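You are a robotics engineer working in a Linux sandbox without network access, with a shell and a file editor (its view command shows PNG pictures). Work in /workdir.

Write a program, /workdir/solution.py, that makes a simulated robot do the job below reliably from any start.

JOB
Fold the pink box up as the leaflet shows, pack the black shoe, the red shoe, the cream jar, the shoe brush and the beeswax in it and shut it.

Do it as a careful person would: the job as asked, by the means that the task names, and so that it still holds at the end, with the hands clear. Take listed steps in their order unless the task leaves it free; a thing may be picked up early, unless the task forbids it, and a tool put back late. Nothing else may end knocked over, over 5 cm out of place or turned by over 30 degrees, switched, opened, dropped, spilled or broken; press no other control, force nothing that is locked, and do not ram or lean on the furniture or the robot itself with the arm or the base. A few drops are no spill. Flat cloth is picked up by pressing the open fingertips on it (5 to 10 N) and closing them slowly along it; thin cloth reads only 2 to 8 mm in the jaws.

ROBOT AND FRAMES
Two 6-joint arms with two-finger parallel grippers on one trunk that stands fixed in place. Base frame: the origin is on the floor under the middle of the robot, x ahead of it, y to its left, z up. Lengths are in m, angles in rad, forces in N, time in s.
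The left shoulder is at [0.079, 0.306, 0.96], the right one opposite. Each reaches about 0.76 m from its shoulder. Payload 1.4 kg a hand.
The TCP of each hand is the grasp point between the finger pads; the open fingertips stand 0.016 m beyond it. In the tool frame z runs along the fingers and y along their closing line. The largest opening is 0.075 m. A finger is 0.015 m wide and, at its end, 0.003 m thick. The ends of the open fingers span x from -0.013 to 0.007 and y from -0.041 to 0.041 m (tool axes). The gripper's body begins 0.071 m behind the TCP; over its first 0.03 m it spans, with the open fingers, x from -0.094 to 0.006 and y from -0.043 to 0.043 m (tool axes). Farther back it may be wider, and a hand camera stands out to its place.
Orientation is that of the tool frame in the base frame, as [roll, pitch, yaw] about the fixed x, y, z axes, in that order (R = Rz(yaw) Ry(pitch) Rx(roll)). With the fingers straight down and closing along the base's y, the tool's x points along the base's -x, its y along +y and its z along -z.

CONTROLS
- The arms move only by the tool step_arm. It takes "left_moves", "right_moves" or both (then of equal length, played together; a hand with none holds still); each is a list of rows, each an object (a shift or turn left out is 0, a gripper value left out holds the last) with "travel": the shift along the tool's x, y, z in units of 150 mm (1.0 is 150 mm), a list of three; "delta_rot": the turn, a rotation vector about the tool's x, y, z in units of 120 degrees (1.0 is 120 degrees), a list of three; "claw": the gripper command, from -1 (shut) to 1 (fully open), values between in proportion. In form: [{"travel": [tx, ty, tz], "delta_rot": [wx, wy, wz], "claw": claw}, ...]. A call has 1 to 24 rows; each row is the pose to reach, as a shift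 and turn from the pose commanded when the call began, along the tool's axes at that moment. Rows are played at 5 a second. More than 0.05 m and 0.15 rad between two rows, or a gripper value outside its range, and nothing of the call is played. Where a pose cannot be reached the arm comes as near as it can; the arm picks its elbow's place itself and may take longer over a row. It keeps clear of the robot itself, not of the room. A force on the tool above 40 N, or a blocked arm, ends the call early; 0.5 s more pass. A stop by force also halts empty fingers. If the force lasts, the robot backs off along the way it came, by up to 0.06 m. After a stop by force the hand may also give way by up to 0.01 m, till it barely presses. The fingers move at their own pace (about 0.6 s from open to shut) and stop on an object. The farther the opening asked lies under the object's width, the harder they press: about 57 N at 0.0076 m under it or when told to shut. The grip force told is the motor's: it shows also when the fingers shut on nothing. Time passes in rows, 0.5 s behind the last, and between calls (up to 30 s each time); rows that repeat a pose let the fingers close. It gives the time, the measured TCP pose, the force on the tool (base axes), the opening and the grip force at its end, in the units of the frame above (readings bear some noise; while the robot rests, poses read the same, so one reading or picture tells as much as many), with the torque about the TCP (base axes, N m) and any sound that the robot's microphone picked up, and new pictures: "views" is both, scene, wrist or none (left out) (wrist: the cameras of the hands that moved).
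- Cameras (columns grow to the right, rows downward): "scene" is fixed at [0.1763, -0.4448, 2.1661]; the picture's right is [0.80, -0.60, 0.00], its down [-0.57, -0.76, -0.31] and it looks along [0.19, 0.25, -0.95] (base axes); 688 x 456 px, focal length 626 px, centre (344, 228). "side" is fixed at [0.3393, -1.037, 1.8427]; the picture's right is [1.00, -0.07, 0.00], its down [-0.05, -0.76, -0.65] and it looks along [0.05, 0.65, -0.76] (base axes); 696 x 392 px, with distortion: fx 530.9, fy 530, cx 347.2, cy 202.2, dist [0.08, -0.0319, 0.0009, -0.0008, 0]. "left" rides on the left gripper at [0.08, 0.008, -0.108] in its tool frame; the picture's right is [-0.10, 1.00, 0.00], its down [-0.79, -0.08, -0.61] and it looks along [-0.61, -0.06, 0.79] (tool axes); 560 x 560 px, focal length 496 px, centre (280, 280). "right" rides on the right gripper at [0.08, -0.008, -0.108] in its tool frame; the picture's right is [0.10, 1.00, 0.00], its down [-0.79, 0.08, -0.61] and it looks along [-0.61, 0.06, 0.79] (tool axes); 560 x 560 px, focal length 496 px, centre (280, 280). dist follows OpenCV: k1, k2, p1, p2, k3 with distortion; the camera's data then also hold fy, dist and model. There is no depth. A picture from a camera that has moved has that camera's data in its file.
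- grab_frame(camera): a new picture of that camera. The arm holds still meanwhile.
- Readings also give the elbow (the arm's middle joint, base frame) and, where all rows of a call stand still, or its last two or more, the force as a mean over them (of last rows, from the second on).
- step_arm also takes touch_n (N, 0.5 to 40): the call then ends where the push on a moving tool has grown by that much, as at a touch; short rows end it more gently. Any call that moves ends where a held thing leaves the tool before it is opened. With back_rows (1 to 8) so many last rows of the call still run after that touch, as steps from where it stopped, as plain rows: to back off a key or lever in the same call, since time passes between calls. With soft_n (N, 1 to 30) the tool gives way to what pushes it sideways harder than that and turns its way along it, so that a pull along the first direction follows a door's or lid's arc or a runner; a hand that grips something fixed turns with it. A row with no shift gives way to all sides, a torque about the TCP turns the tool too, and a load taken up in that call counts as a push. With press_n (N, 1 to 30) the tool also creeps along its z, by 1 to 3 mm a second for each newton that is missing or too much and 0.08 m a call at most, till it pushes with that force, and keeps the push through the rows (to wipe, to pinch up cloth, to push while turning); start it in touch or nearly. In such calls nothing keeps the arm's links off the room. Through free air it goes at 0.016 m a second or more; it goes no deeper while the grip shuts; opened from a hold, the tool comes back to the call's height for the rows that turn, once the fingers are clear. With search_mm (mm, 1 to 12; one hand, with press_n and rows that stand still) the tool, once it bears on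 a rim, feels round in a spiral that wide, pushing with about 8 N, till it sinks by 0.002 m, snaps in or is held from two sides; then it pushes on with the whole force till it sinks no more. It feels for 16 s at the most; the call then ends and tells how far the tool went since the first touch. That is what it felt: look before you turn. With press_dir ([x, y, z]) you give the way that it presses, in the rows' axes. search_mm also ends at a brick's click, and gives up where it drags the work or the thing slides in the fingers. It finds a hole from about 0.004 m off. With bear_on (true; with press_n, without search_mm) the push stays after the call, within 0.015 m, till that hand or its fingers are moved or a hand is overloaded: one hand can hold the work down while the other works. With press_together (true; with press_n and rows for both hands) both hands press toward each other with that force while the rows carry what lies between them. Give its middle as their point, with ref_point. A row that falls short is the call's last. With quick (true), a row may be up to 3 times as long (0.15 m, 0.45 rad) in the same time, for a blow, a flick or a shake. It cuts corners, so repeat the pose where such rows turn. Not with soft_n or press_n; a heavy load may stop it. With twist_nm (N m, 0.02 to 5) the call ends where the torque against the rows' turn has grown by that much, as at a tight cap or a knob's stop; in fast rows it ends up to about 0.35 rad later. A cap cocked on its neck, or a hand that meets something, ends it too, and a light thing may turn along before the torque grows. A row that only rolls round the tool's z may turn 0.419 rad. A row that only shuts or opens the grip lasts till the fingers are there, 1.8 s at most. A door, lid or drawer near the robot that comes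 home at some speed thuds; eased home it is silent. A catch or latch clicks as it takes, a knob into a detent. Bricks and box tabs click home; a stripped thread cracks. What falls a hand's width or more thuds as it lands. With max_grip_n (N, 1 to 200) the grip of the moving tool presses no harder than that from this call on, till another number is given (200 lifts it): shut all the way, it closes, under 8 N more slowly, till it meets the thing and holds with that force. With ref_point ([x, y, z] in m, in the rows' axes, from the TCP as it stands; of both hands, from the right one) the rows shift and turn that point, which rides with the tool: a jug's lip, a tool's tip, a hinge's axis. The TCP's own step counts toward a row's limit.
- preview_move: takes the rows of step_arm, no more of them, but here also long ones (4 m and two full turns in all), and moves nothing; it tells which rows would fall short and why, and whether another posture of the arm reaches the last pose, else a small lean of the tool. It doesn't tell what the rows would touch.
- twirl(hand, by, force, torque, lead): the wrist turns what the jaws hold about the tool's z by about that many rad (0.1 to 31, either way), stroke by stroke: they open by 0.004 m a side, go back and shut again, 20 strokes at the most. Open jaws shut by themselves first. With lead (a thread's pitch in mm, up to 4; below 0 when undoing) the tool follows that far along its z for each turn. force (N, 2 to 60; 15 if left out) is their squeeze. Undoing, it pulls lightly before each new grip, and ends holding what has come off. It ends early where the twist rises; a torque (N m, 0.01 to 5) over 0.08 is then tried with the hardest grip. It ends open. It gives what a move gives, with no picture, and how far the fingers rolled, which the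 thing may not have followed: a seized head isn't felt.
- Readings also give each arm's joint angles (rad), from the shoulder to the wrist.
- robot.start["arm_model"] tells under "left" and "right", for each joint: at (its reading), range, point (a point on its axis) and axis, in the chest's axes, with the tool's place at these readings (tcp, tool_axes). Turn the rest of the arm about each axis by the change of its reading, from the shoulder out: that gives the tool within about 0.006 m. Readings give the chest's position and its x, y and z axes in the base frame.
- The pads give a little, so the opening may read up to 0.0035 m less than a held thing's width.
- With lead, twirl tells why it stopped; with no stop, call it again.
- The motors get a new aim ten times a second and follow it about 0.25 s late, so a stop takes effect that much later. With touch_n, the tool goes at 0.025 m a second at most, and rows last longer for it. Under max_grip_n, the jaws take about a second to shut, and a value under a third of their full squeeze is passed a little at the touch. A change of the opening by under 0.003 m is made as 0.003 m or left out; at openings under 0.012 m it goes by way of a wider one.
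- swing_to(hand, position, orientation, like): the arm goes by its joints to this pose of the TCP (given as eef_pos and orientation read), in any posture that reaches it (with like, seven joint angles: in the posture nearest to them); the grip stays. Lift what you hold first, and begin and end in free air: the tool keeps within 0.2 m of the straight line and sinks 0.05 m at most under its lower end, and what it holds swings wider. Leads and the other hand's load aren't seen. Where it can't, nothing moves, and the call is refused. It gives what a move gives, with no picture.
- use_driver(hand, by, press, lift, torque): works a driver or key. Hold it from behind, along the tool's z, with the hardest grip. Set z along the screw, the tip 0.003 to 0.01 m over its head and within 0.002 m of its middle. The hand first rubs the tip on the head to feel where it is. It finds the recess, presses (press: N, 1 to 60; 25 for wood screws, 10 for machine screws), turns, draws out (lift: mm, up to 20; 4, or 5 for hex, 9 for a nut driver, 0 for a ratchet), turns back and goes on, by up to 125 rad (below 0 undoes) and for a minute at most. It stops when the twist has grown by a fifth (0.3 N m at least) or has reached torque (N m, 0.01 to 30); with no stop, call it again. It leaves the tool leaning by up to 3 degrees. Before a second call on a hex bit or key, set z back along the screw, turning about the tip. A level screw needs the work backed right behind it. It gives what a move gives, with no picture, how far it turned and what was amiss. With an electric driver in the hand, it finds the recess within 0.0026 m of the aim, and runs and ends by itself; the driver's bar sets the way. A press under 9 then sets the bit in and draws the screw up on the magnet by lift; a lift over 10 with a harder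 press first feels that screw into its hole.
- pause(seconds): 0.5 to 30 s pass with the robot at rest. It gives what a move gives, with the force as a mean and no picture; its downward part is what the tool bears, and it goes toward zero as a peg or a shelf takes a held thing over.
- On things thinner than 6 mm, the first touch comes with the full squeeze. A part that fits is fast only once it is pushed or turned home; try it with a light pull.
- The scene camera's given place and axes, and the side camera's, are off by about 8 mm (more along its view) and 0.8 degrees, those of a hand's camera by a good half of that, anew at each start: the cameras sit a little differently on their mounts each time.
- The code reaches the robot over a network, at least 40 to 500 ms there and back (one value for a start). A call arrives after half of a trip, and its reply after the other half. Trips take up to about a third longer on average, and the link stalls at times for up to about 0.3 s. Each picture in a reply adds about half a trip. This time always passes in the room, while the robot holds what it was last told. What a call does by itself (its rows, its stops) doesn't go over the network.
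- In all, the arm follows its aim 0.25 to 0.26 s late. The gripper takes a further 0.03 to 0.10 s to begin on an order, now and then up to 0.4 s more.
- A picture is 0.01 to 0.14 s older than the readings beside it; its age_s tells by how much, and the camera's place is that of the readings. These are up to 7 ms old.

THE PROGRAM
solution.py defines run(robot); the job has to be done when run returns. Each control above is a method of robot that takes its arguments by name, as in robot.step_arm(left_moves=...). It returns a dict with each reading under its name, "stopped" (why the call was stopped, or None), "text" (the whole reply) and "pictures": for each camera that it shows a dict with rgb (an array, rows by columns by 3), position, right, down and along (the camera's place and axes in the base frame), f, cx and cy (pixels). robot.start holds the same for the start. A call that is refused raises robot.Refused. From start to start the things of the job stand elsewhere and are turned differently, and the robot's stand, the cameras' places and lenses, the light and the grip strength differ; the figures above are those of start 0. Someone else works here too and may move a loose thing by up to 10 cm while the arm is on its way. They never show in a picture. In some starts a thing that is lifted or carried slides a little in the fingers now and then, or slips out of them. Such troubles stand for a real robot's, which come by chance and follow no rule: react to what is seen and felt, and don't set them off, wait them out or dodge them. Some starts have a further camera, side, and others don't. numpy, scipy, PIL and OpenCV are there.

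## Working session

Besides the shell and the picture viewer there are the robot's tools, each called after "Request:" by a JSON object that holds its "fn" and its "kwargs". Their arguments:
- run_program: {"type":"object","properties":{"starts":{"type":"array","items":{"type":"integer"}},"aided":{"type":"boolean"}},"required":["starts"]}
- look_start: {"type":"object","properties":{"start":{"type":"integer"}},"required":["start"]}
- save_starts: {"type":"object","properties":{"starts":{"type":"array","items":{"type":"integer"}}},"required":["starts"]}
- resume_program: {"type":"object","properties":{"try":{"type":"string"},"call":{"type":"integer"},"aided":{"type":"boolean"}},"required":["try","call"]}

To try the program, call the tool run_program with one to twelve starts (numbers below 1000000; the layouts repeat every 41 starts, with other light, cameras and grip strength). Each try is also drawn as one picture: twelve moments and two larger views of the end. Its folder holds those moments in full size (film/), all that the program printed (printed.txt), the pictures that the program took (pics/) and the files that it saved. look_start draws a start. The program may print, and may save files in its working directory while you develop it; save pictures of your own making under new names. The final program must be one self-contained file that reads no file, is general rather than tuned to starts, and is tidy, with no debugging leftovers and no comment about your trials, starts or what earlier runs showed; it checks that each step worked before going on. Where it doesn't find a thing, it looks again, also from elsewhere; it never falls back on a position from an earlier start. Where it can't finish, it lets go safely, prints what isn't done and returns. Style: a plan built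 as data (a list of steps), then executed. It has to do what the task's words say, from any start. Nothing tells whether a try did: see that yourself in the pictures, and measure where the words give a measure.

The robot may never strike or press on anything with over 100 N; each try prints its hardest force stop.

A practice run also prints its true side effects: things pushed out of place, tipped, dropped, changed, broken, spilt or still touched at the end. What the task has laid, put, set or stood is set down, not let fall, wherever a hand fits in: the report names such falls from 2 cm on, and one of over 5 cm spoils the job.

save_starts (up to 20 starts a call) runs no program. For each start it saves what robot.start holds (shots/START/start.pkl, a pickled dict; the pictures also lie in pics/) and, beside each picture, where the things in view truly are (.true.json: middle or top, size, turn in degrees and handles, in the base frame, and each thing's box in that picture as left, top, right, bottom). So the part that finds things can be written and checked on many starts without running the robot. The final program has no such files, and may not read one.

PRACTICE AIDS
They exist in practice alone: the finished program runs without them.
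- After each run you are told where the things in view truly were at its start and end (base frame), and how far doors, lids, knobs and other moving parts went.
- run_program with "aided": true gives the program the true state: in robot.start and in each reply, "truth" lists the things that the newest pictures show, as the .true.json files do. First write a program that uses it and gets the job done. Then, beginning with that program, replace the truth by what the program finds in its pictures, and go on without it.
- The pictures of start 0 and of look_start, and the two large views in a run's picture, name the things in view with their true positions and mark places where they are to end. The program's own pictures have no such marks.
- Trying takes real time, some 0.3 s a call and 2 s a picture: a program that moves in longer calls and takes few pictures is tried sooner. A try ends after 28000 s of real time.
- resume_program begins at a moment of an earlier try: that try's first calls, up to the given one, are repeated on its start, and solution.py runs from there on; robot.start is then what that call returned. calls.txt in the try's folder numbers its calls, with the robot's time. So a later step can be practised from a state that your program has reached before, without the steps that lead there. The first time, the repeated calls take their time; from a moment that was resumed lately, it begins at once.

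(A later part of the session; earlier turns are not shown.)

```bash
cd /workdir; cp -r src old/src18; wc -l src/*
```

```text
   267 src/a_geom.py
    98 src/b_box.py
   220 src/c_arm.py
   295 src/d_see.py
   126 src/d_things.py
   233 src/e_start.py
   199 src/f_plan.py
   442 src/g_fold.py
   311 src/h_pack.py
   167 src/i_move.py
   233 src/j_shut.py
   216 src/k_run.py
  2807 total
```

```bash
cd /workdir; cat src/g_fold.py
```

```text
# ---------------------------------------------------------------- folding

def check_box(cell, hands, *ways):
    """Make sure from close by, else from above, that the box has not been moved, and let the ways follow it."""
    world, before = cell.world, cell.world.box()
    world.doubt_box(2, 0.7)
    seen = any(world.see_box(cell.look(hand)) > 0.6 for hand in hands) or world.see_box(cell.look("scene")) > 0.5
    print("  check", hands, seen, apart(world.box(), before))  #D
    expect(seen and (apart(world.box(), before) < (12, 4)).all(), "the box is not where it was")
    for way in ways:
        way.follow(before, world.box())


def take_hold(hold):
    hold.arm.move(hold.at(45), hold.at(28))
    hold.arm.settle(1.5)
    hold.arm.move(*hold.prelude(), hold.at(8), hold.at(3), hold.at(0), *[hold.at(0, 1)] * 3, step=10)
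    show("hold", hold)
    expect(length(hold.miss()) < 12 and hold.arm.gap() > 1, "the hand did not get hold of the box")


def let_go(hold):
    hold.arm.move(*[hold.at(0)] * 3, hold.at(15), hold.at(60), step=15)


def take_places(cell, way, hold=None):
    """Bring the working hand over its place, and let the other one hold the box."""
    park(cell, OTHER[way.arm.hand])
    travel(way.arm, Pose(way.outline()[0].tool, OPEN))
    if hold:
        travel(hold.arm, hold.at(60))
        check_box(cell, [hold.arm.hand, way.arm.hand], way, hold)
        take_hold(hold)
    check_box(cell, [way.arm.hand] + ([hold.arm.hand] if hold else []), way)


@contextlib.contextmanager
def in_place(cell, way, hold=None):
    take_places(cell, way, hold)
    yield way.arm
    if hold:
        let_go(hold)
    park(cell, OTHER[way.arm.hand])


def swept(angles, name, *stages, without=()):
    """The box's points at all stages of a crease's turn."""
    fixed = set(PANELS) - set(family(name))
    return np.concatenate([surface(angles, without)] + [surface({**angles, name: stage}, fixed) for stage in stages])


class SideStroke(Finger):
    """The outer finger's pad lifts a side wall by its edge."""

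    WIDTH, YIELD, FIRM, LEAN, GAP = 41.1, 5.7, 11.0, 4.0, 74.0

    def __init__(self, frame, sense, pitch):
        super().__init__(frame, sense, pitch)
        self.cost = np.interp(pitch, (-10, 0, 10, 20), (8, 6.5, 1.5, 0.5))       # the fingertip's corner holds the edge best

    def beside(self, height, force=(0, 0), off=5.0):
        return self.at(self.WIDTH + off, height - CARD / 2, self.LEAN, self.GAP, force)

    def along_arc(self, angle, rest, overlap, most):
        """The pose with the wall at an angle, its edge so far up the pad, and the force that this takes."""
        need = self.YIELD * np.clip((angle - rest) / (18 + 0.4 * rest), 0, 1)
        inward = min(most, max(need, 2.0) / max(sin(angle), 0.01))
        lift = (need - inward * sin(angle)) / max(cos(angle), 0.3)
        x, z = self.WIDTH * cos(angle) + CARD / 2 * sin(angle), self.WIDTH * sin(angle) - CARD / 2 * cos(angle)
        return self.at(x, z - overlap, self.LEAN, self.GAP, (-inward, lift))

    def outline(self):
        return [self.beside(60), self.along_arc(0, 0, 0, self.FIRM), self.along_arc(24, 0, 0, self.FIRM),
                self.along_arc(45, 5, 3, 8), self.along_arc(70, 5, 3, 8)]


def lift_side_ways(angles, name):
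    frame, outward = crease_frame(angles, name), np.sign(CREASE[name][0, 3])
    strokes = [SideStroke(frame, sense, pitch) for sense in (1, -1) for pitch in (-30, -20, -10, 0, 10, 20)]
    holding = holds([(-outward * x, 0) for x in (20, 45, 70)], (-35, -15, 0, 15, 35), (2 * outward, 0, -23))
    return [(Ways(strokes, surface(angles, family(name))), Ways(holding, swept(angles, name, 70)))]


def touch_table(finger, above, down):
    """Set the fingertip on the table, and take the height read there for the table's."""
    finger.arm.move(above)
    finger.arm.settle()
    finger.arm.move(Pose(down.tool, down.gap, at=down.at), down, step=5)
    if -1.5 < finger.miss()[2] < 5:
        finger.frame = shift(z=finger.miss()[2]) @ finger.frame


def meet_edge(stroke, force):
    """Push the finger against the flap's edge, and take the place where it stops for the edge's. Tells if it does stop."""
    touch_table(stroke, stroke.beside(10), stroke.beside(0, (0, -2)))
    stroke.arm.move(stroke.beside(0, (-3, -3), 0), stroke.beside(0, (-force, -2), 0), step=6)
    if length(stroke.miss()[:2]) > 16:
        return False
    stroke.frame = shift(*np.clip(stroke.miss()[:2], -10, 10)) @ stroke.frame
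    stroke.arm.move(stroke.beside(0, (-force, -2), 0), step=6)
    show("anch", stroke)
    return True


def lift_side(cell, name, stroke, hold):
    """A first, short stroke leaves the edge a little off the table, so that the second gets under it."""
    with in_place(cell, stroke, hold) as arm:
        frame = stroke.frame
        cell.world.set_angle(name, 0, 15)
        for angle in range(10, 39, 4) if meet_edge(stroke, stroke.FIRM) else ():
            arm.move(stroke.along_arc(angle, 0, 0, stroke.FIRM), step=3)
            show(angle, stroke)
            if stroke.push()[0] > -6:
                arm.move(stroke.at(10, 30, stroke.LEAN, stroke.GAP))
            if stroke.place()[1] > stroke.WIDTH * sin(23) - CARD / 2:
                break
        stroke.frame = frame
        arm.move(stroke.beside(12), step=12)
        if not meet_edge(stroke, 8):
            arm.move(stroke.beside(0))
        arm.move(*[stroke.along_arc(angle, 5, 3, 8) for angle in range(10, 71, 5)], step=3)
        show("up", stroke)
        lifted = stroke.push()[0] < -2.5
        stroke.frame = frame
        arm.move(stroke.at(stroke.place()[0], 35, stroke.LEAN, stroke.GAP), stroke.beside(35), stroke.beside(60), step=10)
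        expect(lifted, f"the {name} slipped off the finger")
        cell.world.set_angle(name, 43, 5)


class Clamp(Finger):
    """The jaws take a raised flap from its free edge and turn it round its crease; the table holds the rest flat."""

    RADIUS, PEAK = 18.0, 152.0

    def around(self, angle, inner=0.0, outer=0.0, back=0.0, press=0.0):
        """The tool in line with the flap at an angle, the pads so far to its inner and outer side."""
        radius = self.RADIUS + back
        return self.at(radius * cos(angle) + outer * sin(angle), radius * sin(angle) - outer * cos(angle),
                       90 - angle, inner + outer, (0, -press))

    def astride(self, back=0.0):
        return self.around(80, 8, 39, back)

    def outline(self):
        return [self.astride(60), self.astride(-6), self.around(110), self.around(self.PEAK, press=3)]


def bend_side_ways(angles, name):
    frame = crease_frame(angles, name)
    clamps = [Clamp(frame, sense, pitch) for sense in (1, -1) for pitch in (-40, -30, -20, -10, 0, 10, 20)]
    return [(Ways(clamps, surface(angles, family(name))), None)]


def bend_side(cell, name, clamp):
    """Bend a side far over, so that it springs back to upright. Jaws that have only its rim take it again, deeper."""
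    back = np.clip(20 * sin(cell.world.angle(name)) - clamp.RADIUS, -9, 0)
    with in_place(cell, clamp) as arm:
        arm.move(clamp.astride(60), clamp.astride(30))
        arm.settle(1.5)
        arm.move(clamp.astride(back))
        show("astride", clamp)
        cell.world.set_angle(name, 0, 30)
        arm.move(*[clamp.around(80, 8, outer, back) for outer in (30, 22, 14)])
        for _ in range(3):
            arm.move(*[clamp.around(80, half, half, back) for half in (8, 4, 0, 0, 0)])
            show("clamped", clamp)
            expect(arm.squeeze() or arm.gap() > 1, f"the {name} is not between the jaws")
            arm.move(*[clamp.around(angle, press=3) for angle in np.linspace(85, clamp.PEAK, 11)], turn=7)
            expect(arm.squeeze() or arm.gap() > 1, f"the {name} slipped from the jaws")
            if arm.gap() < 4 and clamp.place()[1] < 17.5:
                cell.call("pause", seconds=7)
                cell.creased.add(name)
            show("over", clamp)
            arm.move(*[clamp.around(angle) for angle in range(135, 84, -10)], *[clamp.around(85, 12, 12)] * 3)
            if name in cell.creased:
                break
            back = -2
        for crease in family(name):
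            cell.world.set_angle(crease, 85 if crease == name else -13, 4)
        arm.move(clamp.around(85, 12, 12, 60))
        show("rel", clamp)


def mix(before, after, share):
    return {name: angle + (after[name] - angle) * share for name, angle in before.items()}


class Grip(Way):
    """The jaws take a flap and lead it from where it stands over a peak, and back to where it will rest.

    With no pitch the tool points at the crease, else partly along it. To spare the wrist it may start rolled ahead
    of the flap, which the jaws then bring round as they shut.
    """

    def __init__(self, name, stages, sense, pitch, ahead, spot, play):
        self.name, self.spot, self.pitch, self.sense, self.play = name, spot, pitch, sense, play
        self.start, self.peak, self.rest = stages
        self.taken = {**self.start, name: self.start[name] + ahead}
        self.turn = rz(pitch) @ pose_of(np.c_[(0, sense, 0), (0, 0, -sense), (-1, 0, 0)])
        self.frame, self.cost = np.eye(4), ahead / 15

    def at(self, angles, play=0.0, back=0.0):
        lead, pivot = max(self.taken[self.name] - angles[self.name], 0), 8 * cos(self.pitch)
        flap = self.frame @ crease_frame(angles, self.name) @ ry(-angles[self.name]) @ shift(*self.spot)
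        return Pose(flap @ shift(pivot) @ ry(-lead) @ shift(-pivot) @ self.turn @ shift(z=-TIP - back), 2 * play + 0.5 * lead)

    def through(self, before, after, count):
        return [self.at(mix(before, after, share)) for share in np.linspace(0, 1, count)]

    def outline(self):
        return [self.at(self.start, self.play, 50), self.at(self.start, self.play), *self.through(self.taken, self.peak, 7),
                self.at(self.rest, 10, 50)]


def grip_ways(angles, name, peak, places, play, touched, holding, held=()):
    """Ways to grip a flap at places given as (pitch, spot), and to hold the box meanwhile."""
    peak = {**angles, **peak}
    rest = {**mix(peak, angles, 0.6), name: 0.635 * (peak[name] - 11)}
    grips = [Grip(name, (angles, peak, rest), sense, pitch, ahead, spot, play)
             for sense in (1, -1) for pitch, spot in places for ahead in (0, 25, 50)]
    stages = [mix(angles, peak, share) for share in (0, 0, *np.linspace(0, 1, 7))] + [rest]
    return [(Ways(grips, [surface(stage, touched) for stage in stages]),
             Ways(holding, np.concatenate([surface(stage, held) for stage in stages[2:9:2]])))]


def ear_ways(angles, name):
    outward, up = np.sign(CREASE[name][0, 3]), np.sign(crease_frame(angles, name)[2, 1])
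    places = [(up * pitch, (33 - 6 * cos(pitch), up)) for pitch in (60, 75, 90, 105, 120)]
    spots = [(-outward * x, y) for x, y in ((65, 0), (80, 175), (0, 200), (70, -125))]
    side = PANELS[name][0]
    return grip_ways({**angles, side: 88}, name, {name: 153}, places, 17, (name, side), holds(spots, (-45, 0, 45, 90), (0, 0, -8)))


def wing_ways(angles, name):
    up = np.sign(CREASE[name][0, 3])
    places = [(up * pitch, (16 + 8 * sin(pitch), up * 18 * sin(pitch))) for pitch in (20, 40, 55, 70, 85)]
    return grip_ways(angles, name, {name: 150, "back wall": min(angles["back wall"], 30)}, places, 13, [name], front_pinches(-75, -40, 0, 40, 75), FRONT)


def flap_ways(angles, name):
    places = [(pitch, (15 + 6 * abs(sin(pitch)), 85 * np.sign(pitch) * (abs(pitch) > 35))) for pitch in range(-75, 76, 15)]
    return grip_ways(angles, name, {name: 118, "back wall": min(angles["back wall"], 20)}, places, 13, [name], front_pinches(-75, -40, 0, 40, 75), FRONT)


def turn_flap(cell, name, grip, hold):
    with in_place(cell, grip, hold) as arm:
        arm.move(*[grip.at(grip.start, grip.play, 50)] * 2, grip.at(grip.start, grip.play, 30))
        arm.settle(1.5)
        arm.move(*[grip.at(grip.start, play) for play in (grip.play, 9, 4)], *grip.through(grip.start, grip.taken, 5),
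                 *[grip.at(grip.taken)] * 3, step=10)
        show("clamped", grip)
        expect(arm.squeeze(), f"the {name} is not between the jaws")
        cell.world.set_angle(name, 40, 20)
        arm.move(*grip.through(grip.taken, grip.peak, 12), turn=7)
        expect(arm.squeeze(), f"the {name} slipped from the jaws")
        cell.call("pause", seconds=5)
        cell.creased.add(name)
        show("over", grip)
        arm.move(*grip.through(grip.peak, grip.rest, 6), *[grip.at(grip.rest, 10)] * 2, grip.at(grip.rest, 10, 50), turn=7)
        show("rel", grip)
        for crease in lineage(name):
            cell.world.set_angle(crease, grip.rest[crease], 5)


class Roll(Finger):
    """The inner fingertip lifts the front wall by the inner wall's edge, pushes it over and presses it down inside."""

    WIDTH, TORQUE, BACK, GAP, LEAN = 87.6, 270.0, 2.7, 55.0, -2.0
    TOP = 41.1

    def tip(self, x, z, force=(0, 0), gap=GAP, lean=LEAN):
        return self.at(x, z, lean, gap, force, inner=True)

    def beside(self, height, force=(0, 0), off=5.0):
        return self.tip(self.WIDTH + self.BACK + off, height - CARD / 2, force)

    def rising(self, angle, overlap, rest=None, peak=45):
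        """The three panels rise as one, their edge so far up the finger's back; rest is where they spring back to."""
        need = np.interp(angle, (0, 22, 40, 85), (0, 300, 310, 220)) / self.WIDTH
        inward = min(8.0, max(need, 2.0) / max(sin(angle), 0.01))
        if rest:
            need *= np.clip((angle - rest) / (peak - rest), 0, 1)
            inward = need / sin(angle)
        lift = (need - inward * sin(angle)) / max(cos(angle), 0.3)
        x, z = self.WIDTH * cos(angle) + CARD / 2 * sin(angle), self.WIDTH * sin(angle) - CARD / 2 * cos(angle)
        return self.tip(x + self.BACK + 0.17 * overlap, z - overlap, (-inward, lift))

    def tipping(self, angle, overlap, more=0.0):
        """The front wall stands against the sides, and the inner wall tips over by an angle."""
        radius = self.WIDTH - self.TOP - overlap
        along, across = np.array([-sin(angle), cos(angle)]), np.array([-cos(angle), -sin(angle)])
        x, z = (self.BACK, self.TOP) + radius * along - CARD / 2 * across
        force = np.interp(angle, (0, 28, 90), (0, 255, 210)) / radius + more
        ease = np.interp(angle, (45, 80), (0, 1))
        return self.tip(x + 2 * ease, z, (1.3 * ease - force * cos(angle), -force * sin(angle)))

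    def tipped(self):
        """The angle to which the finger has tipped the inner wall."""
        x, z = self.place() - (self.BACK, self.TOP)
        return bearing(z, -x)

    def astride(self, gap, z, press=0.0):
        """The jaws lie round the doubled wall."""
        return self.tip(-4.5 - max(gap - 9, 0) / 2, z, (0, -press), gap, 0)

    def outline(self):
        return [self.beside(60), self.rising(0, 0), self.rising(45, 3), self.tipping(28, 8), self.tipping(60, 8),
                self.tip(-30, 31, (1, -10), 42, 0), self.tip(-8, 5, (0, -22), 0, 0)]


def roll_ways(angles, name):
    frame = crease_frame(angles, name)
    rolls = [Roll(frame, sense, pitch) for sense in (1, -1) for pitch in (-30, -20, -10, 0, 10, 20)]
    holding = holds([(x, 45) for x in (-35, 0, 35)], (70, 90, 110), (0, -3, -22))
    return [(Ways(rolls, surface(angles, FRONT)), Ways(holding, swept(angles, name, 90)))]


def loosen_front(roll):
    """Each stroke leaves the edge higher, so that the next gets farther under it."""
    arm, frame = roll.arm, roll.frame
    meet_edge(roll, 7)
    arm.move(*[roll.rising(angle, 0) for angle in (6, 12, 18, 20, 18, 12, 6)], roll.beside(4, (-2, 0), 0), roll.beside(4), step=4)
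    show("rel", roll)
    roll.frame = frame
    meet_edge(roll, 5)
    arm.move(*[roll.rising(angle, 3) for angle in range(5, 46, 5)], step=5)
    show(45, roll)
    expect(roll.push()[0] < -1.5, "the front wall slipped off the finger")
    arm.move(*[roll.rising(angle, 3, 20) for angle in range(40, 9, -10)], step=10)


def raise_front(roll, rest, bent):
    """Stand the front wall up from the angle at which it rests, and tip the inner wall over from how far it is bent."""
    arm, overlap = roll.arm, 9 + 0.16 * bent
    arm.move(roll.beside(6), step=10)
    arm.move(*[roll.rising(angle, overlap, rest, rest + 22) for angle in (*range(12, 61, 4), *range(65, 96, 5))], step=8)
    show(95, roll)
    for last in range(30, 91, 15):
        arm.move(*[roll.tipping(angle, 9) for angle in (last - 10, last - 5, last)], step=5)
        show(("tip", last, "%.0f" % roll.tipped()), roll)
        for more in (1.5, 3, 4.5):      # where the ears hold the wall back, the push must stay square to it
            if roll.tipped() < last - 10:
                arm.move(*[roll.tipping(roll.tipped() + lead, 9, more) for lead in (4, 8, 12)], step=5)
                show(("more", more, "%.0f" % roll.tipped()), roll)
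        arm.cell.world.set_angle("wall top", max(0.635 * (roll.tipped() - 22), bent), 7)
        expect(last <= bent + 20 or length(roll.push()) > 3, "the inner wall slipped off the finger")
        expect(roll.tipped() > last - 18, "the inner wall is caught on an ear")


def latch_front(cell, roll):
    """Press the inner wall down, pinch it home, and push it down under a light grip till its tabs click."""
    arm, clicks = roll.arm, cell.clicks
    for x, z, force in ((-30, 36, 8), (-30, 31, 10), (-28, 25, 10), (-26, 19, 9), (-23, 13, 7), (-23, 13, 10), (-23, 13, 13)):
        arm.move(roll.tip(x, z, (1, -force), 42, 0), step=4)
        show(("down", z), roll)
        if roll.place()[1] < 17:
            break
    expect(roll.place()[1] < 26, "the inner wall does not go down into the box")
    for gap in (26, 20, 14):
        arm.move(*[roll.tip(1.5 - gap, 10, (0, 0), gap, 0)] * 2, step=4)
    for grip in (15, 13, 21, 14, 23, 13, 25, 14, 23, 12, 27, 14, 25, 16):
        with contextlib.suppress(Stuck):
            if arm.gap() > 10:
                arm.move(*[roll.astride(0, 10)] * 6, *[roll.astride(0, 5, 22)] * 4, step=4, max_grip_n=200)
                show("pinched", roll)
            if cell.clicks < clicks + 2:
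                arm.move(*[roll.astride(0, 10)] * 2, *[roll.astride(20, 13)] * 4, step=4)
                arm.move(*[roll.astride(0, 13)] * 8, step=4, max_grip_n=grip)
                arm.move(*[roll.astride(0, 5, max(22, grip + 3))] * 4, step=4)
                show(("pushed", grip, arm.reading("grasp_force")), roll)
        if cell.clicks >= clicks + 2:
            for crease, angle in (("front wall", 90), ("wall top", 80), ("inner wall", 100)):
                cell.world.set_angle(crease, angle, 0.05)
            break
    arm.move(roll.astride(0, 6), *[roll.astride(28, 8)] * 4, step=4, max_grip_n=200)
    expect(cell.clicks >= clicks + 2, "the inner wall's tabs did not click into their slots")
    arm.move(roll.astride(28, 70))
    show("rel", roll)


def roll_front(cell, name, roll, hold):
    world = cell.world
    rest, bent = world.angle(name), max(world.angle("wall top"), 0)
    with in_place(cell, roll, hold):
        world.set_angle(name, 20, 30)
        if rest < 14:
            loosen_front(roll)
        for end in ENDS:
            world.set_angle(f"{end} side", 88, 5)
        raise_front(roll, max(rest, 18), bent)
        latch_front(cell, roll)


class LidStroke(Finger):
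    """The back of the shut fingers goes under the edge of the lid's flap and raises lid and back wall."""

    WIDTH, TILT, MOST = 201.5, 8.0, 96.0

    def beside(self, height):
        return self.at(self.WIDTH + 12, height, 30, 0.0)

    def under(self, angle, rest=0.0):
        """The edge lies on the fingers' back at an angle; rest is where the lid springs back to."""
        need, overlap = np.interp(angle, (rest, rest + 26, 100), (0, 260, 220)) / self.WIDTH, 20.0
        lean, slant = np.interp(angle, (20, 80), (30, 10)), max(angle, 35)
        x = self.WIDTH * cos(angle) + 6 - overlap * sin(lean)
        return self.at(x, self.WIDTH * sin(angle) - overlap * cos(lean), lean, 0.0, (-need * cos(90 - slant), need * sin(90 - slant)))

    def outline(self):
        return [self.beside(70), self.beside(3)] + [self.under(angle) for angle in (10, 35, 60, 80, self.MOST)]


def raise_lid_ways(angles, name):
    frame = crease_frame(angles, name)
    strokes = [LidStroke(frame, sense, pitch, along) for sense in (1, -1) for pitch in (-30, -15, 0, 15) for along in (-60, 0, 60)]
    return [(Ways(strokes, surface(angles, family(name))),
             Ways(front_pinches(-60, 0, 60, height=15), swept({**angles, "lid": 22}, name, 20, 45, 70, 86, without=FRONT)))]


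def raise_lid(cell, name, stroke, hold):
    """The holding hand tips the box, so that the lid's edge comes off the table."""
    with in_place(cell, stroke, hold) as arm:
        toe = hold.frame @ shift(y=-72.2)
        hold.arm.move(hold.at(0, 1).moved(toe @ rx(stroke.TILT) @ inverse(toe)), turn=2)
        show("tilt", hold)
        arm.move(*[stroke.beside(70)] * 2, stroke.beside(25))
        arm.settle(1.5)
        arm.move(stroke.beside(3), stroke.under(7), step=8)
        show("under", stroke)
        cell.world.set_angle(name, 0, 30)
        arm.move(*[stroke.under(angle) for angle in range(10, 35, 4)], step=10)
        show(34, stroke)
        expect(stroke.push()[0] < -0.7, "the fingers did not get under the lid")
        hold.arm.move(hold.at(0, 1), turn=2)
        arm.move(*[stroke.under(angle) for angle in np.arange(36, stroke.MOST + 1, 4)], step=16)
        show("top", stroke)
        cell.call("pause", seconds=3)
        arm.move(*[stroke.under(angle, 54) for angle in range(92, 41, -5)], step=20)
        arm.move(Pose(shift(z=50) @ arm.goal.tool))
        show("back", stroke)
        cell.world.set_angle(name, 42, 15)
        cell.world.set_angle("lid", 1, 2)
```

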